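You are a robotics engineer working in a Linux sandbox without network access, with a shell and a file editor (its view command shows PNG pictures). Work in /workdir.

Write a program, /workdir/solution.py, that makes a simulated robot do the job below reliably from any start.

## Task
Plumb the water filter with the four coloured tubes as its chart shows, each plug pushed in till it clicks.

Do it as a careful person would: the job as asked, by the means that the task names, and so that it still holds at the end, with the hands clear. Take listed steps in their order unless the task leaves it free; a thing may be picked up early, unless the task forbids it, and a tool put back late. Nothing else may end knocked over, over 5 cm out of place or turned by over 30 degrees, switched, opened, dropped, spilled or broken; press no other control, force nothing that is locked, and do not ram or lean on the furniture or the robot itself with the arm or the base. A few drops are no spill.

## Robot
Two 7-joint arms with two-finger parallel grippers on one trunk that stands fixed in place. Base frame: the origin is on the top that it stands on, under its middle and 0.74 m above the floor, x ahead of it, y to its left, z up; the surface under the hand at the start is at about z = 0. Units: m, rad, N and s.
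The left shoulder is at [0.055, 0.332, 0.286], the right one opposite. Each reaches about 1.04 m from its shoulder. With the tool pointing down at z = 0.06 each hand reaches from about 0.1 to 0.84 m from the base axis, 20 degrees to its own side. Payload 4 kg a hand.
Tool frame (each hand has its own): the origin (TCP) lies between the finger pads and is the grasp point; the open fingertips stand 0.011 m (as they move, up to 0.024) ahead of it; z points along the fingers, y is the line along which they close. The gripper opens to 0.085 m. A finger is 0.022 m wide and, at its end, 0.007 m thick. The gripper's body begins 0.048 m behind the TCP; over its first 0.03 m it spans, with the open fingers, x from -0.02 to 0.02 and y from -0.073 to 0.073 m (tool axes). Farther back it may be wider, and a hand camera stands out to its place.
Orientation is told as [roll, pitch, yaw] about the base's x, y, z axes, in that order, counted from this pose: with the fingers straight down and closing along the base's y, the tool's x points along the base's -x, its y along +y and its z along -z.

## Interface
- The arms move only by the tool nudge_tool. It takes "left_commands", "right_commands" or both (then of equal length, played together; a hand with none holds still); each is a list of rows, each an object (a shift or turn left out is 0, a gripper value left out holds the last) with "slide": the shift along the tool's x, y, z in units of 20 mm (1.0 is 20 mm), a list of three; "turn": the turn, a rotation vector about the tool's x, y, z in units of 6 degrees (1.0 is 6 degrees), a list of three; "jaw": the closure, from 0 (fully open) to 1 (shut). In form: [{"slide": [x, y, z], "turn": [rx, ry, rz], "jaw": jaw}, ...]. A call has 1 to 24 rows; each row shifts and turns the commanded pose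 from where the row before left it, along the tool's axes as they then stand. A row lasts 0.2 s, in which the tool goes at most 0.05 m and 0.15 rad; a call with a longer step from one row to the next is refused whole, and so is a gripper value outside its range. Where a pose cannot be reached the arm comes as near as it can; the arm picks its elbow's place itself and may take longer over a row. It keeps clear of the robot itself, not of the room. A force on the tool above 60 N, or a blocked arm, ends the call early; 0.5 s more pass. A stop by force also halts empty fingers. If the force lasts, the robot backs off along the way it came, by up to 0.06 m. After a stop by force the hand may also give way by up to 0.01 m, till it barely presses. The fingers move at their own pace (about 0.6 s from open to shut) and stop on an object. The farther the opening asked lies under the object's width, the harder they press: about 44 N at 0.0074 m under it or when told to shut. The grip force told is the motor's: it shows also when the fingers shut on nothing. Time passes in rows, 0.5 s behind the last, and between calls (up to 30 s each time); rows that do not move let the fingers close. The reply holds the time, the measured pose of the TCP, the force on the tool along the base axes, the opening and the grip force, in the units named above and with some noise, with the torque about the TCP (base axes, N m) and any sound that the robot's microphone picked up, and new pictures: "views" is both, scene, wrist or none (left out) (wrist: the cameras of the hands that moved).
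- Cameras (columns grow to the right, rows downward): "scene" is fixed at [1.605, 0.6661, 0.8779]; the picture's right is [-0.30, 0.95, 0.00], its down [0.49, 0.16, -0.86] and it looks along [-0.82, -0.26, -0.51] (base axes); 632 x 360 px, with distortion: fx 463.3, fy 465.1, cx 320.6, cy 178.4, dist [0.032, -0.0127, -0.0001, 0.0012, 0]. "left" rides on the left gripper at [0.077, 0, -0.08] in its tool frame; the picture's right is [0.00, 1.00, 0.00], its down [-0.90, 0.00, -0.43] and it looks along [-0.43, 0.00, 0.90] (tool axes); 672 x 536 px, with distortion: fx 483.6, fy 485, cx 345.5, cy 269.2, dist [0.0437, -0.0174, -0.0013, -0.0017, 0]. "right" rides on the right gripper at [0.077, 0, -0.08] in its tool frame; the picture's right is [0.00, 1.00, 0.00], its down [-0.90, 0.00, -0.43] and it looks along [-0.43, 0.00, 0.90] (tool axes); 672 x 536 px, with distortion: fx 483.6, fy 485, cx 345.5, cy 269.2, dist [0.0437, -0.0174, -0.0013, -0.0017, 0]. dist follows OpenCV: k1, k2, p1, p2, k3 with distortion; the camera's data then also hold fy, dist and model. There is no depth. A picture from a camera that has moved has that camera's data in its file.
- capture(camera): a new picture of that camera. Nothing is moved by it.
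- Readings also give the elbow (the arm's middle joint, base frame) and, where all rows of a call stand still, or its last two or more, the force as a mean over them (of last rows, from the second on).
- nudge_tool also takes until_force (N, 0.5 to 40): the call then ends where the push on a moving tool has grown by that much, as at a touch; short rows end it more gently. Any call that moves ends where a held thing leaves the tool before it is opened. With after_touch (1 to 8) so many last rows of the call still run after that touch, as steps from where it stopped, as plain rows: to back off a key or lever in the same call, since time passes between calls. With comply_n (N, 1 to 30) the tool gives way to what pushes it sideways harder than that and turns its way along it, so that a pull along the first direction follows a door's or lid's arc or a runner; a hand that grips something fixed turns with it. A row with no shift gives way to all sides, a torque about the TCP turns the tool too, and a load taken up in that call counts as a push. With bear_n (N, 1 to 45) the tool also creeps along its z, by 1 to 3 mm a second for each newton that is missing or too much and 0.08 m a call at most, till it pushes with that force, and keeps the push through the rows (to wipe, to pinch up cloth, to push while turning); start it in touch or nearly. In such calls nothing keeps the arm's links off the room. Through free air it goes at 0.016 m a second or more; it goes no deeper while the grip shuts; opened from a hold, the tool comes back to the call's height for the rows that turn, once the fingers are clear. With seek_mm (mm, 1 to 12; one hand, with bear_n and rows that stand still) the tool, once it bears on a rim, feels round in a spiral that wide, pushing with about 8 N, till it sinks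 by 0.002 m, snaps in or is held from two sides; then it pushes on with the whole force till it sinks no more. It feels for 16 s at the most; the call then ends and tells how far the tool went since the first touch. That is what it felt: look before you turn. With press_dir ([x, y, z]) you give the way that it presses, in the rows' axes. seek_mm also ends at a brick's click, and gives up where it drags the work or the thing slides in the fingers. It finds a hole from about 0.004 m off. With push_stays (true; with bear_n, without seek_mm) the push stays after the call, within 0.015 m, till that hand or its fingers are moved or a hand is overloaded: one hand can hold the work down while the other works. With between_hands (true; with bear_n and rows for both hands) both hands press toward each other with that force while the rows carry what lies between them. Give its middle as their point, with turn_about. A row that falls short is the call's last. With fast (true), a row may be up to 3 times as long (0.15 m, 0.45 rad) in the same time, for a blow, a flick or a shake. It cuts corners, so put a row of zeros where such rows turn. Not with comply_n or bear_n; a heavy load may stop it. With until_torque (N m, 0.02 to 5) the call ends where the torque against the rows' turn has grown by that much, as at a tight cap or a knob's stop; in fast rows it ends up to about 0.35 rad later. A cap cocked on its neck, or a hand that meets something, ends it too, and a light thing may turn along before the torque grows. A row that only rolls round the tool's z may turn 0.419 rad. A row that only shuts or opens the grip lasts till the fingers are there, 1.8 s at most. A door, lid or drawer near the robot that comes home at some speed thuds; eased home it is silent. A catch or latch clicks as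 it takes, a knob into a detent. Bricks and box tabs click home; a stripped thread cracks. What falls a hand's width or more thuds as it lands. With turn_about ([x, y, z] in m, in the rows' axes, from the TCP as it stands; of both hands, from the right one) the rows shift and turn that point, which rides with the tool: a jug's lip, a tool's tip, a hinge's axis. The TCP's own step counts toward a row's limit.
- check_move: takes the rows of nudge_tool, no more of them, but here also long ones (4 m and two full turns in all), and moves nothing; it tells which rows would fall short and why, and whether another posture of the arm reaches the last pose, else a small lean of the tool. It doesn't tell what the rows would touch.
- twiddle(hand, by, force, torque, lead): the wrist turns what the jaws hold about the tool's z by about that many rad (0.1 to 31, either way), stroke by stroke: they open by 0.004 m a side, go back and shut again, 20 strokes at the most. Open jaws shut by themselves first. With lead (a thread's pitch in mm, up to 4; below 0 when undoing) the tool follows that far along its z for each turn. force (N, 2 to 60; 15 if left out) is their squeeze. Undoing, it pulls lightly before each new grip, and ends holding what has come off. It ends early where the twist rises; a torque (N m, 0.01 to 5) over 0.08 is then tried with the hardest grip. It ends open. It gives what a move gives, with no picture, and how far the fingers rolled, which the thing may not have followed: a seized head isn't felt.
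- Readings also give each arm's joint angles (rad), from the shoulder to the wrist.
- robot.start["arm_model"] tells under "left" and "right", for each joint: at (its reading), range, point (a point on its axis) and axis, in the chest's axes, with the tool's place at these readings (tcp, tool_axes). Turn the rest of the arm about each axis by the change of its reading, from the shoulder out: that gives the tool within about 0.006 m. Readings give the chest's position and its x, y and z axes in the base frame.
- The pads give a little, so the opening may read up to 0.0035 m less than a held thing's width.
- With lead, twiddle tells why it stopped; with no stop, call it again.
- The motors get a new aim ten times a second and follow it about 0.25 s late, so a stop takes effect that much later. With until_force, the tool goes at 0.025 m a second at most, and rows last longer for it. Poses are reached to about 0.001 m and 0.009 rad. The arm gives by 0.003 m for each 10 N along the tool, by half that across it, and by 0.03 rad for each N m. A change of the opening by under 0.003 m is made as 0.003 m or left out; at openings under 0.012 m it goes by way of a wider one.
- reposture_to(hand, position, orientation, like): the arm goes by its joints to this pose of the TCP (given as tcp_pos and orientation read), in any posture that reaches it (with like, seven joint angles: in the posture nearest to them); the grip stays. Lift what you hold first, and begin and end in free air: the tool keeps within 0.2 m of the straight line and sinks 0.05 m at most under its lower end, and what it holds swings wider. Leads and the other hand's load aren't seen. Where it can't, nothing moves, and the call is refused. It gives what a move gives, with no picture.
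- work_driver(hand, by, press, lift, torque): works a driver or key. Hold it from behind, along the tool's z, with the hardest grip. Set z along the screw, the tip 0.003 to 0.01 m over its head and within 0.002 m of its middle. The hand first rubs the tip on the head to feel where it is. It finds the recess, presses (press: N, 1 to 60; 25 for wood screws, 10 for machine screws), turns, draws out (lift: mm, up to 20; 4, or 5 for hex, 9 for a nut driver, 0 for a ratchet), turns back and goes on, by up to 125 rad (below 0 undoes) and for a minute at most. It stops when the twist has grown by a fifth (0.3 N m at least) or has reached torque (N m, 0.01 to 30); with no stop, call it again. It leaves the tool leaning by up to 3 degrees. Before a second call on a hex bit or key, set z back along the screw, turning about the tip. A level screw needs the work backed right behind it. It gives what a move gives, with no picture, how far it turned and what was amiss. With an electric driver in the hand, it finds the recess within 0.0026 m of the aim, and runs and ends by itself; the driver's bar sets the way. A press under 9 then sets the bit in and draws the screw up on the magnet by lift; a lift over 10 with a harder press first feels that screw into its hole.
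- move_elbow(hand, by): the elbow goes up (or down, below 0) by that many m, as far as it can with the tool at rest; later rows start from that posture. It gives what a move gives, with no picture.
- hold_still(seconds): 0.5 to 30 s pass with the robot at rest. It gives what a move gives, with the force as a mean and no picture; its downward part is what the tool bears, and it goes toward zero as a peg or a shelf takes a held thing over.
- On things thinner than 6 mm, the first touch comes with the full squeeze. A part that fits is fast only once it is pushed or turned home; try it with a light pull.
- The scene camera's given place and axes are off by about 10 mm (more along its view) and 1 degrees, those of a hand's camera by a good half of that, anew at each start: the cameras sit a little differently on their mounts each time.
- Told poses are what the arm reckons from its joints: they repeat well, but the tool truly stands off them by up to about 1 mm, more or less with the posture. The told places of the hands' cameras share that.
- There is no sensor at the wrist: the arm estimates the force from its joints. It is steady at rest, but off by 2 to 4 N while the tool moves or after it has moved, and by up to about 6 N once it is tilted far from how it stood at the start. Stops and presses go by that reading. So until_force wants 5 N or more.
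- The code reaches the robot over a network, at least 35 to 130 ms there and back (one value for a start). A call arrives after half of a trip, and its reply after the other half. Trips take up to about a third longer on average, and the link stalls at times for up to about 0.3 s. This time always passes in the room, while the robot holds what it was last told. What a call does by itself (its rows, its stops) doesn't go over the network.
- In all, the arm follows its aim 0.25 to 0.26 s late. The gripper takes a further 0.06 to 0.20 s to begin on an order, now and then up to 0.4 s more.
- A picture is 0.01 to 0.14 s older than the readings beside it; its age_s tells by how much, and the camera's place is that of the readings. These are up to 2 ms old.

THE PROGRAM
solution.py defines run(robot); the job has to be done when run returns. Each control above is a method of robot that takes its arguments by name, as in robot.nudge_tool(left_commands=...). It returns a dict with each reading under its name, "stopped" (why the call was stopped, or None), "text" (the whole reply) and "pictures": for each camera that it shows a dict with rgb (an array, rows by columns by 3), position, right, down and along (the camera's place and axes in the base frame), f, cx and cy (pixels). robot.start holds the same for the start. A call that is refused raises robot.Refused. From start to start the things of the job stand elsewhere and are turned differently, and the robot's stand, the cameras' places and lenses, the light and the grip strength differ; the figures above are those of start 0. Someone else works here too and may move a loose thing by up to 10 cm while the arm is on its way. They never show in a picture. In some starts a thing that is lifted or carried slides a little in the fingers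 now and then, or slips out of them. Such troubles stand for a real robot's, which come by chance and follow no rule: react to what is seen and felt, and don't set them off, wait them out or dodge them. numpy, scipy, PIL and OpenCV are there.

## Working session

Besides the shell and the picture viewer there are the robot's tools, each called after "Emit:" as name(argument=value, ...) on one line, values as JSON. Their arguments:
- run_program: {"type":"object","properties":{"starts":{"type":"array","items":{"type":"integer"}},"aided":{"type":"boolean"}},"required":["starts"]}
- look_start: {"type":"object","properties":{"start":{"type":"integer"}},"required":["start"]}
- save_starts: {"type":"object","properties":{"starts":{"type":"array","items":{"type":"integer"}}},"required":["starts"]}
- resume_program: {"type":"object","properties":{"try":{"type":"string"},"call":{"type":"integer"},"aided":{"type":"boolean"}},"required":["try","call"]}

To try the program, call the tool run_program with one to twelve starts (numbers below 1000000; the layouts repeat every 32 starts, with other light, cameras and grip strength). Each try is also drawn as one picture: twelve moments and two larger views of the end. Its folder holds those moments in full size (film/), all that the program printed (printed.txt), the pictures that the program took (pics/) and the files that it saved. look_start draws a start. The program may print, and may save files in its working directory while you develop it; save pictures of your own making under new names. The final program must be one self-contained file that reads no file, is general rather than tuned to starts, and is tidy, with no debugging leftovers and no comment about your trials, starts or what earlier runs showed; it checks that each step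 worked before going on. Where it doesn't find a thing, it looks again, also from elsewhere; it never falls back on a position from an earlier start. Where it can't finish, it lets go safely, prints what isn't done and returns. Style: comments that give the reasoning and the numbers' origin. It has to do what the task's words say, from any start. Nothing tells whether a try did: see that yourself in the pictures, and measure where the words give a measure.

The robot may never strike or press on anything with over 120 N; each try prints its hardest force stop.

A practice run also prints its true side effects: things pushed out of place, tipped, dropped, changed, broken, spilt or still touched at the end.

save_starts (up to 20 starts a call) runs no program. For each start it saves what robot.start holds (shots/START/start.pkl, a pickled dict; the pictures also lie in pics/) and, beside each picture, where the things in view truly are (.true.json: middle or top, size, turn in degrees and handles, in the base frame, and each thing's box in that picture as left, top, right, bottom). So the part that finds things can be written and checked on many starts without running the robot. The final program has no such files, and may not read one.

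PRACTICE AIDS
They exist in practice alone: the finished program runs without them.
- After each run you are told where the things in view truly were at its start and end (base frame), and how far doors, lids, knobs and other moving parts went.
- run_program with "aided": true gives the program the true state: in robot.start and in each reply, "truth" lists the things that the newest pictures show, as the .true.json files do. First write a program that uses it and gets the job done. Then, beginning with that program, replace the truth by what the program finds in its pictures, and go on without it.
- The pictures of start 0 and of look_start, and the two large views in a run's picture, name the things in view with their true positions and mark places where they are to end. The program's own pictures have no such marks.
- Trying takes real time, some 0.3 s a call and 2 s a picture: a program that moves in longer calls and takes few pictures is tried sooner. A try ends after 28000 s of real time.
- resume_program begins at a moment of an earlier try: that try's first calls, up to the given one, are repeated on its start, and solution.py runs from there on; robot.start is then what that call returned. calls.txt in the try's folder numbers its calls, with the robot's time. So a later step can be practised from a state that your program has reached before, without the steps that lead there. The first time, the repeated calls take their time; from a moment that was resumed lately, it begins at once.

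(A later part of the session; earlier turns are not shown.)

```bash
cd /workdir && wc -l src/*.py && cat build.sh && cat src/a_head.py src/b_locate.py
```

```text
  118 src/a_head.py
   65 src/b_locate.py
   80 src/c_sockets.py
  276 src/d_plugs.py
  314 src/e_arm.py
  109 src/f_start.py
  386 src/g_hand.py
  254 src/h_job.py
   56 src/z_try.py
 1658 total
#!/bin/bash
cd /workdir; cat src/[a-y]_*.py ${1:+src/$1} > solution.py
"""Plumb the water filter: find it, read its chart, and plug in the four tubes with one hand.

Nearly everything is reckoned in the filter's frame: the origin lies on the table under the middle
of the face with the sockets, x points out of that face, y along it to a viewer's right, z up.
Lengths are in metres. The sizes of the filter and the plugs were measured in hand-camera pictures.
"""
import contextlib
import functools
import itertools

import cv2
import numpy as np
from scipy.optimize import least_squares
from scipy.spatial import ConvexHull, cKDTree
from scipy.spatial.transform import Rotation

X, Y, Z = np.eye(3)
COLOURS = ("red", "yellow", "green", "blue")

# The filter: eight sockets in a row, each a dark disc round a hole, and above them the chart,
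# which draws that row to a smaller scale as eight black dots with a coloured line under each.
SOCKET_Y = np.array([-0.215, -0.146, -0.094, -0.026, 0.026, 0.094, 0.146, 0.215])
SOCKETS = np.c_[np.zeros(8), SOCKET_Y, np.full(8, 0.040)]
DISC_RADIUS = 0.011
CHART_X = -0.091
DOTS = np.c_[np.full(8, CHART_X), 0.813 * SOCKET_Y, np.full(8, 0.414)]
DOT_RADIUS = 0.0058


# ---------------------------------------------------------------- geometry and cameras

def turn(vector):
    """The rotation matrix of a rotation vector."""
    return cv2.Rodrigues(np.asarray(vector, float))[0]


def turn_vector(matrix):
    return Rotation.from_matrix(matrix).as_rotvec()


def unit(vector):
    return vector / np.linalg.norm(vector)


class Frame:
    """An upright frame that stands on the table, given by its place and yaw in the base frame."""

    def __init__(self, x=0.0, y=0.0, yaw=0.0):
        self.numbers = np.array([x, y, yaw])
        self.origin = np.array([x, y, 0.0])
        self.axes = turn(yaw * Z)

    def from_base(self, points):
        return (np.asarray(points) - self.origin) @ self.axes

    def to_base(self, points):
        return np.asarray(points) @ self.axes.T + self.origin


class View:
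    """A picture and its camera in a frame. mount is how the camera truly sits, as a shift and a
    rotation vector in the camera's own axes."""

    def __init__(self, picture, frame=Frame(), mount=np.zeros(6)):
        self.picture = picture
        self.rgb = picture["rgb"]
        told = Rotation.from_matrix(np.array([picture[k] for k in ("right", "down", "along")]).T).as_matrix()
        self.position = frame.from_base(picture["position"] + told @ mount[:3])
        self.axes = frame.axes.T @ told @ turn(mount[3:])
        self.focal = np.array([picture["f"], picture.get("fy", picture["f"])])
        self.centre = np.array([picture["cx"], picture["cy"]])
        self.dist = np.array(picture.get("dist", np.zeros(5)), float)
        self.blind = np.zeros(self.rgb.shape[:2], np.uint8)

    def project(self, points):
        """Pixels of points (any shape, x y z last); those behind or far beside the camera land outside."""
        local = (points - self.position) @ self.axes
        depth = np.maximum(local[..., 2], 1e-4)
        x, y = np.clip(local[..., 0] / depth, -1.5, 1.5), np.clip(local[..., 1] / depth, -1.5, 1.5)
        k1, k2, p1, p2, k3 = self.dist
        r2 = np.minimum(x * x + y * y, 2.0)
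        gain = 1 + r2 * (k1 + r2 * (k2 + r2 * k3))
        u = x * gain + 2 * p1 * x * y + p2 * (r2 + 2 * x * x)
        v = y * gain + p1 * (r2 + 2 * y * y) + 2 * p2 * x * y
        return np.stack([u, v], -1) * self.focal + self.centre

    def ray(self, pixel):
        flat = cv2.undistortPoints(((np.asarray(pixel, float) - self.centre) / self.focal).reshape(1, 1, 2),
                                   np.eye(3), self.dist).ravel()
        return self.axes @ np.r_[flat, 1.0]

    def sample(self, image, points):
        """What an image of the picture's size holds where these points appear; NaN beside it."""
        return read_pixels(image, self.project(points))

    def cover(self, corners):
        """Marks the part of the picture that a solid hides."""
        cv2.fillConvexPoly(self.blind, cv2.convexHull(self.project(corners).astype(np.int32)), 1)

    def tints(self):
        return tint_maps(self)


def read_pixels(image, pixels):
    """Bilinear look-up at pixels of any shape."""
    flat = pixels.reshape(-1, 2).astype(np.float32)
    count, row = len(flat), 1024          # remap takes no side over 32767, so fold the list into rows
    flat = np.pad(flat, ((0, row - count % row), (0, 0))).reshape(-1, row, 2)
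    values = cv2.remap(image, flat, None, cv2.INTER_LINEAR, borderValue=(np.nan,) * 4)
    return values.reshape((-1,) + image.shape[2:])[:count].reshape(pixels.shape[:-1] + image.shape[2:])


def log_colour(rgb, blur):
    """Log RGB: light and colour cast then only add a constant. The 10 keeps dark noise down."""
    return np.log(cv2.GaussianBlur(rgb.astype(np.float32), (0, 0), blur) + 10)


# ---------------------------------------------------------------- finding the filter roughly

# Coloured patches as (middle, ways to white next to it, log colour against that white, weight).
LABELS = [((-0.017, y, 0.152), [(0, 0, 0.055), (0, 0, -0.045)], colour, 2.0) for y, colour in
          ((-0.12, (-1.0, -1.0, -1.0)), (0.0, (-0.12, -0.5, -1.2)), (0.12, (-1.0, -0.25, -0.25)))]
SWATCHES = [((CHART_X, -0.177, z), [(0, -0.026, 0)], colour, 1.0) for z, colour in
            ((0.323, (-0.2, -1.6, -1.6)), (0.299, (0.0, -0.15, -1.8)),
             (0.275, (-1.6, -0.4, -1.1)), (0.251, (-1.6, -0.85, 0.0)))]
SPOTS = ([(s, [(0, 0.02, 0), (0, -0.02, 0), (0, 0, 0.017)], (-1.0, -1.0, -1.0), 0.7) for s in SOCKETS]
         + [(d, [(0, 0.014, 0), (0, -0.014, 0)], (-1.0, -1.0, -1.0), 0.4) for d in DOTS])


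def patch_score(view, image, poses, patches):
    """How well the patches show at each pose (x, y, z, yaw) of the filter. A hidden patch only
    fails to add its share, so an arm in front of the filter does no harm."""
    cos, sin = np.cos(poses[:, 3]), np.sin(poses[:, 3])

    def colour_at(p):
        placed = poses[:, :3] + np.c_[cos * p[0] - sin * p[1], sin * p[0] + cos * p[1], np.full(len(poses), p[2])]
        return view.sample(image, placed)

    shade_counts_half = np.eye(3) - 0.5 / 3
    total = 0
    for middle, ways, colour, weight in patches:
        expected = shade_counts_half @ colour
        inner = colour_at(middle)
        shares = []
        for way in ways:
            seen = np.nan_to_num(inner - colour_at(np.add(middle, way))) @ shade_counts_half
            size = np.linalg.norm(seen, axis=1) + 1e-6
            strength = np.tanh(2.5 * size / np.linalg.norm(expected))
            shares.append(strength * np.clip((seen @ unit(expected) / size - 0.6) / 0.35, 0, 1))
        total = total + weight * np.min(shares, axis=0)
    facing = (view.position[0] - poses[:, 0]) * cos + (view.position[1] - poses[:, 1]) * sin > 0.05
    return total * facing


def refine_place(view, image, pose):
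    """A shrinking random search round a pose of the filter; gives the best pose and its score."""
    random = np.random.default_rng(0)
    for spread, count in ((1.0, 5000), (0.4, 1500), (0.15, 500)):
        trials = np.vstack([pose, pose + spread * random.normal(size=(count, 4)) * (0.015, 0.015, 0.012, 0.1)])
        scores = patch_score(view, image, trials, LABELS + SWATCHES + SPOTS)
        pose = trials[scores.argmax()]
    return pose, scores.max()


def locate_filter(picture):
    """The filter's frame to a few centimetres, or None. A grid over everything within reach is tried
    on the big labels, then its best places are refined on all marks. The height is left free by
    3 cm, since a camera's axes may be a degree off. Half of the marks' weight must show."""
    view = View(picture)
    grid = np.stack(np.meshgrid(np.arange(0.1, 1.0, 0.02), np.arange(-0.9, 0.9, 0.02), (-0.025, 0, 0.025),
                                np.radians(np.arange(0, 360, 8))), -1).reshape(-1, 4)
    scores = patch_score(view, log_colour(view.rgb, 1.5), grid, LABELS)
    image = log_colour(view.rgb, 0.7)
    found = []
    for _ in range(25):
        pose = grid[scores.argmax()]
        scores[np.abs((grid - pose) / (0.035, 0.035, 0.03, 0.2)).max(axis=1) < 1] = 0
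        found.append(refine_place(view, image, pose))
    pose, score = max(found, key=lambda f: f[1])
    return Frame(*pose[[0, 1, 3]]) if score > 9.5 else None
```

```bash
cd /workdir && cat src/h_job.py
```

```text
# ---------------------------------------------------------------- the job

# Overlapping views of the table; they are staggered, so that a tube's height shows whichever way it runs.
SURVEY = [hand_pose(0.12, -0.21, 0.25, -12), hand_pose(0.17, -0.09, 0.25, -12), hand_pose(0.23, -0.05, 0.24, 0, 10),
          hand_pose(0.11, 0.02, 0.25, -12, 12), hand_pose(0.15, 0.13, 0.23, -12, 17)]
# Where those views are moved to when a step has failed, so that what was hidden shows.
ELSEWHERE = np.array([(0, 0, 0), (0.025, -0.03, -0.01), (0, -0.05, 0.02)])
PATIENCE = 6              # rounds on one plug before another tube has its turn
ROUNDS = 8 * 10           # ten for each plug


def survey(arm, shift):
    views = []
    for position, axes in SURVEY if arm.aim[0][1] < -0.03 else SURVEY[::-1]:
        pose = position + shift, axes
        # A view that the arm cannot get to may be done without.
        with contextlib.suppress(Trouble):
            # With the upper arm bent back over the shoulder, rows would wind up the first joint.
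            if arm.joints[1] > 0 or not arm.change_posture(pose):
                # On the way up a loop may be round the fingers, so they go by feel and open only then.
                arm.move(pose, **({} if views else {"until_force": 12}))
            if arm.width < FULL_OPENING - 0.003:
                arm.open_to(FULL_OPENING)
            views.append(arm.look())
    if len(views) < 3:
        raise Trouble("the table could not be looked at")
    return Scene(views)


def look_closer(arm, scene, plug, grip):
    """The plug as it shows from over a grip on it. The scene takes that view in."""
    view = hover(arm, grip)
    places = plug.middle + np.mgrid[-0.008:0.009:0.002, -0.008:0.009:0.002, 0:1].reshape(3, -1).T
    if not any(found.axes[:, 0] @ plug.axes[:, 0] > 0.8 for found in match_plugs([view], plug.colour, places)):
        raise Trouble("the plug has moved")
    plug = fit_plug([view, *scene.views_of(plug)], plug, np.array([0.003, 0.003, 0.003]), np.array([0.05, 0.1, 0.1]))
    if plug.middle[2] < LYING + 0.002 and abs(plug.axes[2, 0]) < 0.08:
        # One that lies flat on the table is told best by the near view alone.
        flat = Plug(plug.colour, np.r_[plug.middle[:2], LYING], axes_along(plug.axes[:, 0] * (1, 1, 0)))
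        plug = fit_plug([view], flat, np.array([0.002, 0.002, 0.0002]), np.array([0.05, 0.01, 0.1]))
    log("closer", plug)
    if plug.match < 0.75:
        raise Trouble("the plug has moved")
    scene.add(view)
    return plug


class Tube:
    """One of the four tubes: its two sockets, which of them it is plugged into, and how the work on
    it has gone since its last click."""

    def __init__(self, colour, chart):
        self.colour = colour
        self.sockets = [socket for socket, wanted in enumerate(chart) if wanted == colour]
        self.plugged = []
        self.rounds = self.setbacks = 0
        # Plugged in, it hovers over the table as half an ellipse, 0.185 deep.
        ends, angles = SOCKET_Y[self.sockets], np.linspace(0, np.pi, 60)
        self.centre, self.radii = np.array([0, ends.mean()]), np.array([0.185, np.ptp(ends) / 2])
        self.loop = self.centre + self.radii * np.c_[np.sin(angles), np.cos(angles)]

    @property
    def done(self):
        return len(self.plugged) == 2

    def strain(self, middle, yaw):
        """How far the loose plug is from where it would lie without friction, if the other is in:
        a tube springs back to a U 0.08 wide."""
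        rests = [(0.03, y + 0.08 * np.sign(self.centre[1] - y), LYING) for y in SOCKET_Y[self.plugged]]
        return sum(np.linalg.norm(middle - rest, axis=-1) + 0.06 * np.abs(yaw) for rest in rests)

    def crosses(self, other):
        """Whether the chart has the two tubes run over each other."""
        return other is not self and self.sockets[0] < other.sockets[1] and other.sockets[0] < self.sockets[1]

    def weaves(self, plug, socket):
        """Whether a plug would have to be lifted out of this tube's loop to get to a socket."""
        inside = np.linalg.norm((plug.middle[:2] - self.centre) / self.radii) < 1
        return inside and not self.sockets[0] < socket < self.sockets[1]

    def loose_plugs(self, scene):
        """Its loose plugs, from left to right. If none shows, the tube is followed from its plugged
        end, and its far end is taken for the plug."""
        plugs = []
        for rough in scene.rough_plugs(self.colour, self.plugged)[:4]:
            views = scene.views_of(rough)
            if views and len(plugs + self.plugged) < 2 and all(np.linalg.norm(rough.middle - p.middle) > 0.015 for p in plugs):
                plug = fit_plug(views, rough, np.array([0.003, 0.003, 0.004]), np.array([0.05, 0.1, 0.15]))
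                log("  loose", rough, plug)
                if rough.match + plug.match > 1.6 and plug.middle[2] > 0:
                    plugs.append(plug)
                    scene.add_stem(plug)
        if not plugs and self.plugged:
            ends = scene.trace(plug_at_socket(self.colour, self.plugged[0]))[-1:]
            plugs = [Plug(self.colour, end.middle, end.axes @ FACING) for end in ends]
        return sorted(plugs, key=lambda plug: plug.middle[1])

    def choices(self, scene):
        """The steps that could come next, as (plug, socket, the places that the fingers will have to get at)."""
        plugs = self.loose_plugs(scene)
        if self.plugged:
            return [(plug, socket, [plug.middle[:2]]) for plug in plugs for socket in set(self.sockets) - set(self.plugged)]
        steps = []
        for end, side in ((0, 1), (-1, -1)) if plugs else ():
            plug, socket = plugs[end], self.sockets[end]
            # The other plug must stay on its own side, or the tube would cross itself. It is dragged
            # along to within 0.21 of the socket.
            apart = side * (plugs[-1 - end].middle[1] - SOCKET_Y[socket])
            if apart > 0.03:
                steps.append((plug, socket, [plug.middle[:2], (0.11, SOCKET_Y[socket] + side * np.clip(apart, 0.08, 0.21))]))
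        return steps


def next_step(arm, scene, tubes):
    """The tube, plug and socket to do next. A tube that is half done is finished first, as it sprawls
    over the others, and one that has given much trouble waits. Next comes one that is to cross no
    other, before their loops lie in its way. Else the order is taken in which the finished loops
    least hinder the fingers and enclose the fewest loose plugs."""
    done = [tube for tube in tubes if tube.done]
    choices = {tube: steps for tube in tubes if not tube.done and (steps := tube.choices(scene))}
    if not choices:
        raise Trouble("no loose plug shows")

    def hindrance(step, earlier):
        plug, socket, places = step
        return sum(sum(1 - ramp(np.linalg.norm(tube.loop - place, axis=1).min(), 0.02, 0.045) for place in places)
                   + 1.5 * tube.weaves(plug, socket) for tube in (*done, *earlier))

    def rank(tube, step):
        later = min(sum(min(hindrance(other, (tube, *order[:n])) for other in choices[order[n]]) for n in range(len(order)))
                    for order in itertools.permutations(set(choices) - {tube}))
        gap = best_grip(arm, scene, plug_grips(step[0]))[1]
        far = abs(step[0].middle[1] - SOCKET_Y[step[1]])
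        log("  rank", step[0], step[1], "now %.2f later %.2f gap %.1f" % (hindrance(step, ()), later, 1000 * gap))
        return hindrance(step, ()) + later + 1.5 * (1 - ramp(gap, -0.004, 0.001)) - 0.5 * far

    def urgency(tube):
        return tube.rounds // PATIENCE, not tube.plugged, any(tube.crosses(other) for other in tubes)

    first = min(map(urgency, choices))
    tube, step = min(((tube, step) for tube in choices if urgency(tube) == first for step in choices[tube]), key=lambda c: rank(*c))
    return tube, step[0], step[1]


class Step:
    """A loose plug that is to go into a socket, and the finished loops that its tube runs under."""

    def __init__(self, scene, tubes, tube, plug, socket):
        self.scene, self.tube, self.plug, self.socket = scene, tube, plug, socket
        self.tries = tube.rounds % PATIENCE
        self.above = {other: places for other in tubes if other.done and (places := scene.under(plug, other.colour))}
        # A tube that runs under a loop and is then carried over it gets linked with it like a chain. Two that
        # cross anyway have the slack for that; from under any other it is drawn out first, if that will go.
        self.traps = [other for other in self.above if tube.rounds < PATIENCE and not other.crosses(tube)
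                      and scene.cuts(other.colour, plug.middle[None], SOCKETS[socket]) > 0]
        self.skip = max((self.above[other][0] + 4 for other in self.traps), default=0)

    def drawback(self, middles, yaws):
        """What it costs, in metres of way, to lay the plug down at these places and yaws.
        Friction holds it little farther out than where it has been dragged to."""
        holds = max(0.12, self.tube.strain(self.plug.middle, self.plug.yaw) - 0.01)
        return (2 * over(self.tube.strain(middles, yaws), holds)
                + sum(8 * over(self.scene.cuts(other.colour, middles, SOCKETS[self.socket]), -0.025) for other in self.traps))


def fetch(arm, scene, step):
    """Plugs in a loose plug, or else brings it to where that can be done. Tells whether it clicked."""
    tube = step.tube
    if not step.traps and tube.setbacks < 2 and step.plug.match > 0:
        grip, gap = best_grip(arm, scene, plug_grips(step.plug))
        if grip is not None:
            step.plug = look_closer(arm, scene, step.plug, grip)
            grip, gap = best_grip(arm, scene, plug_grips(step.plug))
        # The cloud is a little fatter than the tubes, so when it takes long a tighter grip is worth a try.
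        if grip is not None and gap > -0.0005 * min(tube.rounds, PATIENCE):
            log("grip", grip.lean, "sink %.1f gap %.1f" % (1000 * grip.sink, 1000 * gap), "woven" * int(any(other.weaves(step.plug, step.socket) for other in step.above)))
            return plug_in(arm, grip, step.socket, any(other.weaves(step.plug, step.socket) for other in step.above))
        log("FREE gap %.1f" % (1000 * gap))
    log(*["TRAP %s %s" % (COLOURS[t.colour], step.above[t]) for t in step.traps])
    tube.setbacks = 0
    free_plug(arm, scene, step)
    return False


def drawn_out(scene, chart):
    """The sockets whose plugs seem to stand out. From this far, colours bleed by up to 2 mm."""
    return {socket for socket, colour in enumerate(chart) for view in scene.views_of(plug_at_socket(colour, socket))[:1]
            if stands_out(view, colour, socket)[1] > 0.002}


def plumb(arm, chart, home):
    """Looks at the table and does the next thing, till all plugs are in. home is the set of sockets
    whose plugs are known to be home and still show there."""
    tubes = [Tube(colour, chart) for colour in range(len(COLOURS))]
    troubles, doubted, inspected = 0, set(), False
    for rounds_left in range(ROUNDS, -1, -1):
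        tube = None
        try:
            scene = survey(arm, ELSEWHERE[troubles % len(ELSEWHERE)])
            # A plug that has clicked may well be hidden under another tube.
            filled = {socket for socket, colour in enumerate(chart)
                      if scene.shows_in(socket, chart if socket in home else [colour], socket in home)} - doubted
            home &= filled
            if len(home) == len(SOCKETS) and not inspected:
                home -= drawn_out(scene, chart)
                inspected = True
            log("=== t", arm.reading["clock"], "filled", filled, "home", home if home != filled else "")
            if len(home) == len(SOCKETS) or not rounds_left:
                return
            for each in tubes:
                each.plugged = sorted(filled.intersection(each.sockets))
            if filled - home:
                socket = min(filled - home, key=lambda s: tubes[chart[s]].rounds)
                # Should it be a loose plug that only lies before the socket, the next round takes it for one.
                tube, doubted = tubes[chart[socket]], {socket}
                clicked = press_home(arm, tube.colour, socket)
                doubted = set()
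            else:
                doubted = set()
                tube, plug, socket = next_step(arm, scene, tubes)
                log("next", plug, socket)
                clicked = fetch(arm, scene, Step(scene, tubes, tube, plug, socket))
            troubles = 0
            tube.rounds += 1
            if clicked:
                home.add(socket)
                tube.rounds = tube.setbacks = 0
        except Trouble as trouble:
            log("TROUBLE", trouble)
            troubles += 1
            if tube:
                tube.rounds += 1
                tube.setbacks += 1
            set_down(arm)


def run(robot):
    chart, home = None, set()
    try:
        arm = get_ready(find_filter(robot))
        measure_filter(arm)
        chart = read_chart(arm)
        plumb(arm, chart, home)
    except Trouble as trouble:
        print(f"Stopped, as {trouble}.")
    if chart is None:
        print("Not done: no tube is plugged in.")
    elif len(home) < len(chart):
        missing = [f"{COLOURS[colour]} in socket {socket + 1}" for socket, colour in enumerate(chart) if socket not in home]
        print("Not done (sockets counted from the left):", ", ".join(missing))
    else:
        print("All eight plugs are home.")
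```

```bash
cd /workdir && cat src/g_hand.py
```

```text
# ---------------------------------------------------------------- taking hold

TILT = 20                 # keeps the hand off the canisters and the spout while a level plug goes in
PLUG_SIZE, TUBE_SIZE = 0.016, 0.006
TRAVEL = 0.07             # fingertips at this height pass over the plugs that are in
ROLLS = (0, 7, -7, 14, -14, 21, -21)


def raised(pose, height):
    """The pose moved straight up or down till the fingertips are at this height."""
    return pose[0] + (height - pose[0][2] - FINGERTIP * pose[1][2, 2]) * Z, pose[1]


def drawn_back(pose):
    """The pose drawn back along the fingers till their tips are at travelling height, by 4 cm at least."""
    far = (raised(pose, TRAVEL)[0][2] - pose[0][2]) / -pose[1][2, 2]
    return pose[0] - max(far, 0.04) * pose[1][:, 2], pose[1]


class Grip:
    """A way to take a plug or a tube from above, with the fingers 8 mm wider than it. Their tips reach
    past its axis by sink, or as far as keeps their corners 1 mm off the table. They stay behind its
    middle by back: 2 mm keep them off the face when a plug is home. The cost says how much a plainer
    grip is preferred, in metres of gap."""

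    def __init__(self, thing, size=PLUG_SIZE, tilt=TILT, roll=0.0, aside=0.0, back=0.002, sink=0.006, flip=False):
        self.thing, self.size, self.opening, self.lean = thing, size, size + 0.008, (tilt, roll, flip)
        level = axes_along(thing.axes[:, 0])
        axes = level @ hand_axes(tilt, roll, 0 if flip else 180)
        middle = thing.middle - back * level[:, 0] + aside * axes[:, 1]
        corner = 0.011 * abs(axes[2, 0]) + (self.opening / 2 + 0.007) * abs(axes[2, 1])
        drop = min(sink, middle[2] - corner - 0.001)
        self.sink, self.lowest = drop / -axes[2, 2], middle[2] - drop - corner
        self.bite = drop + 0.007 * abs(axes[2, 0])        # the lower end of tilted pads reaches deeper
        self.pose = middle + (self.sink - FINGERTIP) * axes[:, 2], axes
        self.cost = 0.00005 * abs(roll) + 0.3 * abs(aside) + 0.2 * abs(back) - 0.2 * self.bite - 0.6 * min(self.bite, 0.003)

    def gap(self, points, own):
        """The least room that the fingers have on their way down, leaving out a few stray points. A finger
        is 7 mm thick at its end and 12 mm a little higher; only the thing's own colour may lie between them."""
        x, y, z = ((points - self.pose[0]) @ self.pose[1]).T
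        x, y = np.abs(x), np.abs(y) - self.opening / 2
        outer = 0.007 + np.clip(0.4 * (FINGERTIP - z), 0, 0.005)
        gaps = np.max([x - 0.011, y - outer, z - FINGERTIP, np.where(own, -y, -1.0)], axis=0)
        if self.lowest > TUBE_SIZE - 0.0005:
            # The tips pass over tubes on the table, though the cloud shows these up to 12 mm high.
            gaps = gaps[points[:, 2] > 0.012]
        corners = self.pose[0] + [(a, b, FINGERTIP) for a in (-0.011, 0.011) for b in (-0.02, 0.02)] @ self.pose[1].T
        return min(np.sort(np.r_[gaps, np.ones(6)])[5], corners[:, 0].min() + 0.002)


def plug_grips(plug):
    """Grips that can take a plug into its socket."""
    grips = [Grip(plug, PLUG_SIZE, TILT, roll, aside, back, sink) for roll in ROLLS
             for aside in (0.0, 0.0015, -0.0015) for back in (0.002, 0.005) for sink in (0.006, 0.002, -0.0016)]
    return [grip for grip in grips if grip.bite > 0.0004]


def handles(arm, scene, plug, skip):
    """Grips that can move a plug: on itself or on its tube, the nearer the better, from either side.
    For far ones the hand has to lean along the face, toward the shoulder. skip rules out the plug
    and so many places behind it."""
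    def leans(thing):
        inward = np.sign(arm.joint_points[1, 1] - thing.middle[1]) * axes_along(thing.axes[:, 0])[1, :2] * (-1, 1)
        return [(sign * tilt, sign * roll, sign < 0) for sign in (1, -1)
                for tilt, roll in ((0, 0), (18, 0), (-18, 0), (0, 12), (0, -12), *np.outer((18, 26, 34, 42), inward).round())]

    grips = [Grip(plug, PLUG_SIZE, tilt, roll, 0.0, back, sink, flip) for tilt, roll, flip in leans(plug)
             for back in (0.0, 0.007, -0.007) for sink in (0.004, 0.001) if plug.match > 0.8 and not skip]
    for number, place in enumerate(scene.trace(plug)[skip:skip + 40]):
        place.middle[2] = max(place.middle[2] - 0.004, TUBE_SIZE / 2)      # the cloud is fat on top
        for tilt, roll, flip in leans(place):
            grips.append(Grip(place, TUBE_SIZE, tilt, roll, back=0.0, flip=flip))
            grips[-1].cost += 0.0005 + 0.00015 * number + 0.00004 * abs(tilt)
    for grip in grips:
        grip.cost += 0.001 * (grip.pose[1][0, 0] < 0.2)
    return [grip for grip in grips if grip.bite > -0.0012]


def best_grip(arm, scene, grips):
    """The grip within the arm's reach that has the best gap (3 mm is plenty) for its cost, and that gap."""
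    rated = []
    for thing, group in itertools.groupby(grips, lambda grip: grip.thing):
        near = np.linalg.norm(scene.points[:, :2] - thing.middle[:2], axis=1) < 0.06
        points, last = scene.points[near], scene.views[-1]
        # A point that the latest view shows in the thing's colour is part of it or lies under it.
        own = (scene.colours[near] == thing.colour) | (last.sample(last.tints[0], points)[:, thing.colour] > 0.5)
        stems = scene.stems[np.linalg.norm(scene.stems - thing.middle, axis=1) < 0.06]
        points, own = np.vstack([points, stems]), np.r_[own, np.ones(len(stems), bool)]
        rated += [(grip, grip.gap(points, own)) for grip in group if arm.may_reach(grip.pose)]

    def worth_of(grip, gap):
        return min(gap, 0.003, 3 * gap) - grip.cost

    best, best_worth, rooms = (None, -1.0), -1.0, {}
    for grip, gap in sorted(rated, key=lambda r: -worth_of(*r)):
        if worth_of(grip, gap) < best_worth or len(rooms) > 150:
            break
        if (grip.thing, grip.lean) not in rooms:
            rooms[grip.thing, grip.lean] = arm.room_at(grip.pose, drawn_back(grip.pose))
        room = rooms[grip.thing, grip.lean]
        worth = worth_of(grip, gap) - 0.2 * max(0.0, 0.015 - room)
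        if room > 0.003 and worth > best_worth:
            best, best_worth = (grip, gap), worth
    return best


def hover(arm, grip):
    """Goes over a grip with the fingers ready, and gives the view from there."""
    arm.open_to(grip.opening)
    arm.move(drawn_back(grip.pose), [grip.pose])
    return arm.look()


def take(arm, grip):
    """Goes down to a grip and shuts the fingers, unless they have landed on something."""
    if abs(arm.width - grip.opening) > 0.003:
        arm.open_to(grip.opening)
    arm.move(drawn_back(grip.pose), [grip.pose])
    if arm.rehearse(arm.joints, [grip.pose]) < -0.005:
        raise Trouble("no clear way for the arm")
    arm.slide(grip.pose, 0.005, until_force=8)
    short = (grip.pose[0] - arm.pose[0]) @ grip.pose[1][:, 2]
    log("down short %.1f" % (1000 * short), arm.force)
    if short > max(grip.sink, 0.0) + 0.002:
        raise Trouble("the fingers landed on something")
    arm.open_to(0.0)
    log("width", arm.width)
    if not -0.003 < arm.width - grip.size < 0.0013:
        raise Trouble("the fingers missed")
    arm.holding = True


def let_go(arm):
    """Opens the fingers and draws them back. A bent tube springs round and would wedge in a narrow opening."""
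    arm.open_to(0.034 if arm.holding else min(arm.width + 0.008, FULL_OPENING))
    arm.holding = False
    arm.prepare([drawn_back(arm.aim)])
    arm.slide(drawn_back(arm.aim), 0.015)


def set_down(arm):
    """Lowers what is held till it rests, clear of the face, and takes the fingers out from among the tubes."""
    if arm.holding:
        arm.slide((arm.aim[0] + max(0.0, 0.08 - arm.aim[0][0]) * X, arm.aim[1]), 0.005, until_force=8)
        arm.slide(raised(arm.aim, 0.009), 0.005, until_force=6)
    if arm.holding or arm.aim[0][2] < raised(arm.aim, TRAVEL - 0.005)[0][2]:
        let_go(arm)


# ---------------------------------------------------------------- freeing a plug

def over(values, limit):
    return np.maximum(values - limit, 0.0)


def shortened(vectors, length):
    return vectors * over(1, length / (np.linalg.norm(vectors, axis=1, keepdims=True) + 1e-6))


def free_place(arm, scene, step, grip):
    """Where to take a grip so that the plug comes to lie in the open, within reach and toward the face:
    the hand's pose, and whether the fingers can get there along the table. Costs are in metres of way.
    The more tries have been in vain, the farther the plug has to go."""
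    plug, handle, tries = step.plug, grip.thing.middle, step.tries
    riding = cKDTree([p[:2] for p in (plug.at(TIP * X), plug.middle, *(place.middle for place in scene.trace(plug)[:22]))])
    stays = (scene.colours != plug.colour) | (riding.query(scene.points[:, :2])[0] > 0.018)
    others = cKDTree(np.vstack([np.unique(scene.points[stays, :2], axis=0), (9.0, 9.0)]))

    def clearance(points):
        return np.minimum(others.query(points[..., :2])[0], points[..., 0] + 0.02).min(axis=-1)

    def way_is_free(start, ways, width):
        """Whether a thing can slide these ways without coming closer to a tube than it is."""
        least = clearance(start + ways[:, None] * np.linspace(0.1, 1, 19)[:, None])
        return least > min(width / 2 + 0.009, clearance(start[None]) - 0.003)

    shifts = np.mgrid[-0.14:0.141:0.01, -0.2:0.201:0.01, 0:1].reshape(3, -1).T
    hand_slides = way_is_free(handle, shifts, grip.size)
    hand_cost = np.linalg.norm(shifts, axis=1) + 8 * over(0.022, clearance((handle + shifts)[:, None]))
    # A loop that lies over the tube rises with it, so that fingers inside it cannot leave it.
    for loop in step.above:
        depth = scene.depth_in(loop.colour, handle)
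        hand_cost += 30 * (depth > 0) * over(min(depth, 0.02), scene.depth_in(loop.colour, handle + shifts))
    # The plug follows a pull in full, but across the tube it lags: by 45 mm at 150 mm from the grip,
    # and like a beam's end with the cube of that length. Let go, the tube takes back some 15 mm and
    # most of the hand's turn; but the plug turns by 3 rad for each metre that it goes sideways.
    lever = plug.middle - handle
    lag, (along, left) = 0.045 * (np.linalg.norm(lever) / 0.15) ** 3, axes_along(plug.axes[:, 0] * (1, 1, 0)).T[:2]
    options = []
    for angle in np.radians(np.arange(-45, 46, 15)):
        moved = shifts + turn(angle * Z) @ lever - lever
        pulled = np.outer(moved @ along, along)
        moved = shortened(pulled + shortened(moved - pulled, lag), 0.015)
        middle, yaw = plug.middle + moved, plug.yaw + angle / 3 + 3 * moved @ left
        back = np.outer(np.cos(yaw), X) + np.outer(np.sin(yaw), Y)
        body = middle[:, None] + back[:, None] * np.array([[-0.02], [0.0], [0.02]])
        slides = hand_slides & way_is_free(plug.middle, moved, PLUG_SIZE)
        wrist = middle + (FINGERTIP - HAND_BALLS[0, 2]) * (np.sin(np.radians(TILT)) * back + np.cos(np.radians(TILT)) * Z)
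        # Beyond 1.5 rad of yaw the last joint may be at its limit.
        astray = (np.linalg.norm(middle[:, :2] - np.clip(middle[:, :2], (0.05, -0.24), (0.2, 0.15)), axis=1)
                  + over(np.linalg.norm(wrist - arm.joint_points[1], axis=1), 0.69) + 0.1 * over(np.abs(yaw), 1.5))
        cost = (hand_cost + 0.04 * ~slides + 0.04 * abs(angle) + 0.1 * over(np.abs(yaw), 0.9) + 4 * astray + step.drawback(middle, yaw)
                + 8 * over(0.03 + 0.002 * tries, clearance(body)) + 8 * over(0.02 + 0.015 * tries, np.linalg.norm(moved, axis=1)))
        spin = turn(angle * Z)
        poses = [(handle + shift + spin @ (grip.pose[0] - handle), spin @ grip.pose[1]) for shift in shifts]
        options += itertools.islice(((cost[n], poses[n], slides[n], middle[n]) for n in np.argsort(cost) if arm.may_reach(poses[n])), 60)
    for cost, pose, slides, middle in sorted(options, key=lambda option: option[0]):
        if arm.room_at(pose, drawn_back(pose)) > 0.005:
            log("free place", 1000 * (pose[0] - grip.pose[0]), np.degrees(turn_vector(pose[1] @ grip.pose[1].T)), "cost %.3f" % cost, slides, "to", 1000 * middle)
            return pose, slides
    raise Trouble("no free place for the plug")


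def free_plug(arm, scene, step):
    """Brings a plug that the fingers cannot get at into the open."""
    grip, gap = best_grip(arm, scene, handles(arm, scene, step.plug, step.skip))
    if grip is not None:
        scene.add(hover(arm, grip))
        grip, gap = best_grip(arm, scene, [*handles(arm, scene, step.plug, step.skip), grip])
    if grip is None or gap < -0.004:
        raise Trouble("no room for the fingers on the tube")
    log("handle", grip.thing, grip.size, grip.lean, "sink %.1f gap %.1f" % (1000 * grip.sink, 1000 * gap))
    (place, axes), along_table = free_place(arm, scene, step, grip)
    take(arm, grip)
    place += arm.aim[0] - grip.pose[0]    # the fingers may have stopped a little short
    for pose in arm.aim, (place, axes):
        arm.move((pose[0] + 0.003 * Z, pose[1]) if along_table else raised(pose, TRAVEL - 0.01), step=0.01, until_force=9)
    arm.slide((place + 0.001 * Z, axes), 0.005, until_force=6)
    let_go(arm)


# ---------------------------------------------------------------- plugging in

STAND_OFF = 0.015         # from here the camera sees past the stem to its socket
DEPTH = TIP - HOME        # how deep the stem is in once it has clicked
# How the hand rocks a plug that jams under the push, as (metres lower, degrees of pitch).
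# The tilted pads push a little above the axis, so it mostly wants its body lower.
ROCKING = [(0.001, 0), (0.004, 1), (0.006, 3), (0.0, 0), (-0.003, -3)]


class Held:
    """A plug in the hand, kept in the tool's axes."""

    def __init__(self, plug, pose):
        self.colour = plug.colour
        self.middle, self.axes = pose[1].T @ (plug.middle - pose[0]), pose[1].T @ plug.axes

    def plug(self, pose):
        return Plug(self.colour, pose[0] + pose[1] @ self.middle, pose[1] @ self.axes)

    def pose_for(self, tip, roll):
        """The hand's pose that points the plug at the face with its tip at a place."""
        axes = hand_axes(TILT, roll)
        axes = Rotation.align_vectors([-X], [axes @ self.axes[:, 0]])[0].as_matrix() @ axes
        return tip - axes @ (self.middle + TIP * self.axes[:, 0]), axes


def take_plug(arm, grip):
    take(arm, grip)
    # The pads centre the plug and turn it till two flats lie against them.
    held = Held(grip.thing, arm.pose)
    along = unit(held.axes[:, 0] * (1, 0, 1))
    held.middle, held.axes = held.middle * (1, 0, 1), np.c_[along, Y, np.cross(along, Y)]
    return held


def over_socket(home):
    return raised((home[0] + 0.045 * X, home[1]), TRAVEL)


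def socket_roll(arm, held, socket):
    """The least roll of the hand at which the arm has good room at a socket, else the roomiest."""
    rooms = {}
    for roll in (*ROLLS, 30, -30):
        home = held.pose_for(SOCKETS[socket] - DEPTH * X, roll)
        rooms[roll] = arm.room_at(home, over_socket(home))
        if rooms[roll] > 0.012:
            break
    if max(rooms.values()) < 0.002:
        raise Trouble("the socket is out of reach")
    return max(rooms, key=rooms.get)


def push_home(arm, mouth):
    """Pushes the plug, whose stem is in its socket, till it clicks; tells whether it did. The arm and
    the pads give about 1 mm for each 1.5 N."""
    position, axes = arm.pose[0], arm.aim[1]
    ahead = 0.0
    arm.heard.clear()

    def push(lower, pitch):
        nonlocal ahead
        ahead = min(ahead + np.clip((24 - arm.force[0]) / 1500, -0.002, 0.004), 0.042)
        spin = turn(np.radians(pitch) * Y)
        stopped = arm.slide((mouth + spin @ (position - mouth) - ahead * X - lower * Z, spin @ axes), 0.004)
        return stopped or any("snap" in sound for sound in arm.heard)

    ended = False
    while not ended and arm.force[0] < 19 and ahead < 0.04:
        ended = push(*ROCKING[0])
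    for rock in ROCKING[1:]:
        ended = ended or push(*rock)
    log("push", arm.heard, "ahead %.1f" % (1000 * ahead), arm.force)
    arm.slide(arm.pose, 0.005)
    return any("snap" in sound for sound in arm.heard)


def find_hole(arm, held, socket, roll):
    """Looks at the plug in the hand and at its socket, and moves the stem in till it bears. Gives the
    socket's mouth as the arm reckons it, or None if the stem is not in."""
    view = arm.look()
    seen = fit_edges(view, held.plug(arm.pose), np.array([0.0025, 0.0008, 0.002]), np.array([0.02, 0.08, 0.02]))
    mouth = SOCKETS[socket] + socket_shift(view)
    log("before", held.plug(arm.pose), "seen", seen, "shift", 1000 * (mouth - SOCKETS[socket]))
    held = Held(seen, arm.pose)

    def depth():
        return mouth[0] - held.plug(arm.pose).at(TIP * X)[0]

    arm.slide(held.pose_for(mouth + 0.005 * X, roll), 0.004, until_force=7)
    arm.slide(held.pose_for(mouth - 0.013 * X, roll), 0.003, until_force=7)
    log("touch", "depth %.1f" % (1000 * depth()), 1000 * (held.plug(arm.pose).at(TIP * X) - mouth), arm.force)
    if depth() < 0.004:
        tip = held.middle + TIP * held.axes[:, 0]
        stopped = arm.play([{}, {}], bear_n=10, seek_mm=4, press_dir=(arm.aim[1].T @ -X).tolist(), turn_about=tip.tolist())
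        arm.aim = arm.pose
        log("SEEK", "depth %.1f" % (1000 * depth()), 1000 * (held.plug(arm.pose).at(TIP * X) - mouth), stopped)
    return mouth if depth() > 0.004 else None


def plug_in(arm, grip, socket, woven):
    """Takes a plug to its socket and pushes it in; tells whether it clicked. woven says that its tube
    runs under a loop that the plug has to be lifted out of."""
    roll = socket_roll(arm, Held(grip.thing, Grip(grip.thing).pose), socket)
    held = take_plug(arm, grip)
    before, home = (held.pose_for(SOCKETS[socket] + out * X, roll) for out in (STAND_OFF, -DEPTH))
    # A tube that snags must not be torn from its plug, nor pull another plug out, which takes over 10 N.
    arm.move(drawn_back(arm.aim), step=0.01, until_force=9)
    above = over_socket(home)
    corner = above[0] + (arm.aim[0][1] - above[0][1]) * Y, above[1]
    if woven and arm.room_at(corner) > 0.01:
        # The loop rises with the tube and would catch on the fingers, but near the face it is held down.
        arm.move(corner, [above], 0.01, until_force=9)
    arm.move(above, [before, home], 0.015, until_force=9)
    for _ in range(2):
        arm.move(before, [home], 0.01, until_force=9)
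        log("carried", "roll", roll, arm.force, arm.width)
        if arm.width < 0.0145:
            raise Trouble("the plug slipped out of the fingers")
        mouth = find_hole(arm, held, socket, roll)
        if mouth is not None:
            clicked = push_home(arm, mouth)
            let_go(arm)
            # A fresh grip takes the strain off a plug that has jammed.
            return clicked or press_home(arm, held.colour, socket)
        arm.slide((arm.aim[0] + 0.008 * X, arm.aim[1]), 0.004)
    raise Trouble("the stem did not find its socket")


def stands_out(view, colour, socket):
    """The plug in a socket as a near view shows it, and how far it stands out from home."""
    shift = socket_shift(view)
    guess = plug_at_socket(colour, socket, 0.003)
    guess.middle += shift
    plug = fit_plug([view], guess, np.array([0.005, 0.0007, 0.0004]), np.array([0.3, 0.02, 0.02]))
    log("seated", plug, 1000 * shift)
    return plug, plug.middle[0] - shift[0] - HOME


def press_home(arm, colour, socket):
    """Sees to a plug that is in its socket but perhaps not home; tells whether it is home now. One that
    has not clicked stands out by 4 mm or more; one that has can be drawn out by 2 mm of play."""
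    plug = plug_at_socket(colour, socket, 0.003)
    roll = socket_roll(arm, Held(plug, Grip(plug).pose), socket)
    plug, out = stands_out(hover(arm, Grip(plug, roll=roll)), colour, socket)
    if plug.match < 0.8:
        raise Trouble("the plug is not in its socket")
    if out < 0.0014:
        return True
    take_plug(arm, Grip(plug, roll=roll))
    clicked = push_home(arm, plug.at((HOME + out) * X))
    let_go(arm)
    return clicked or out < 0.003
```

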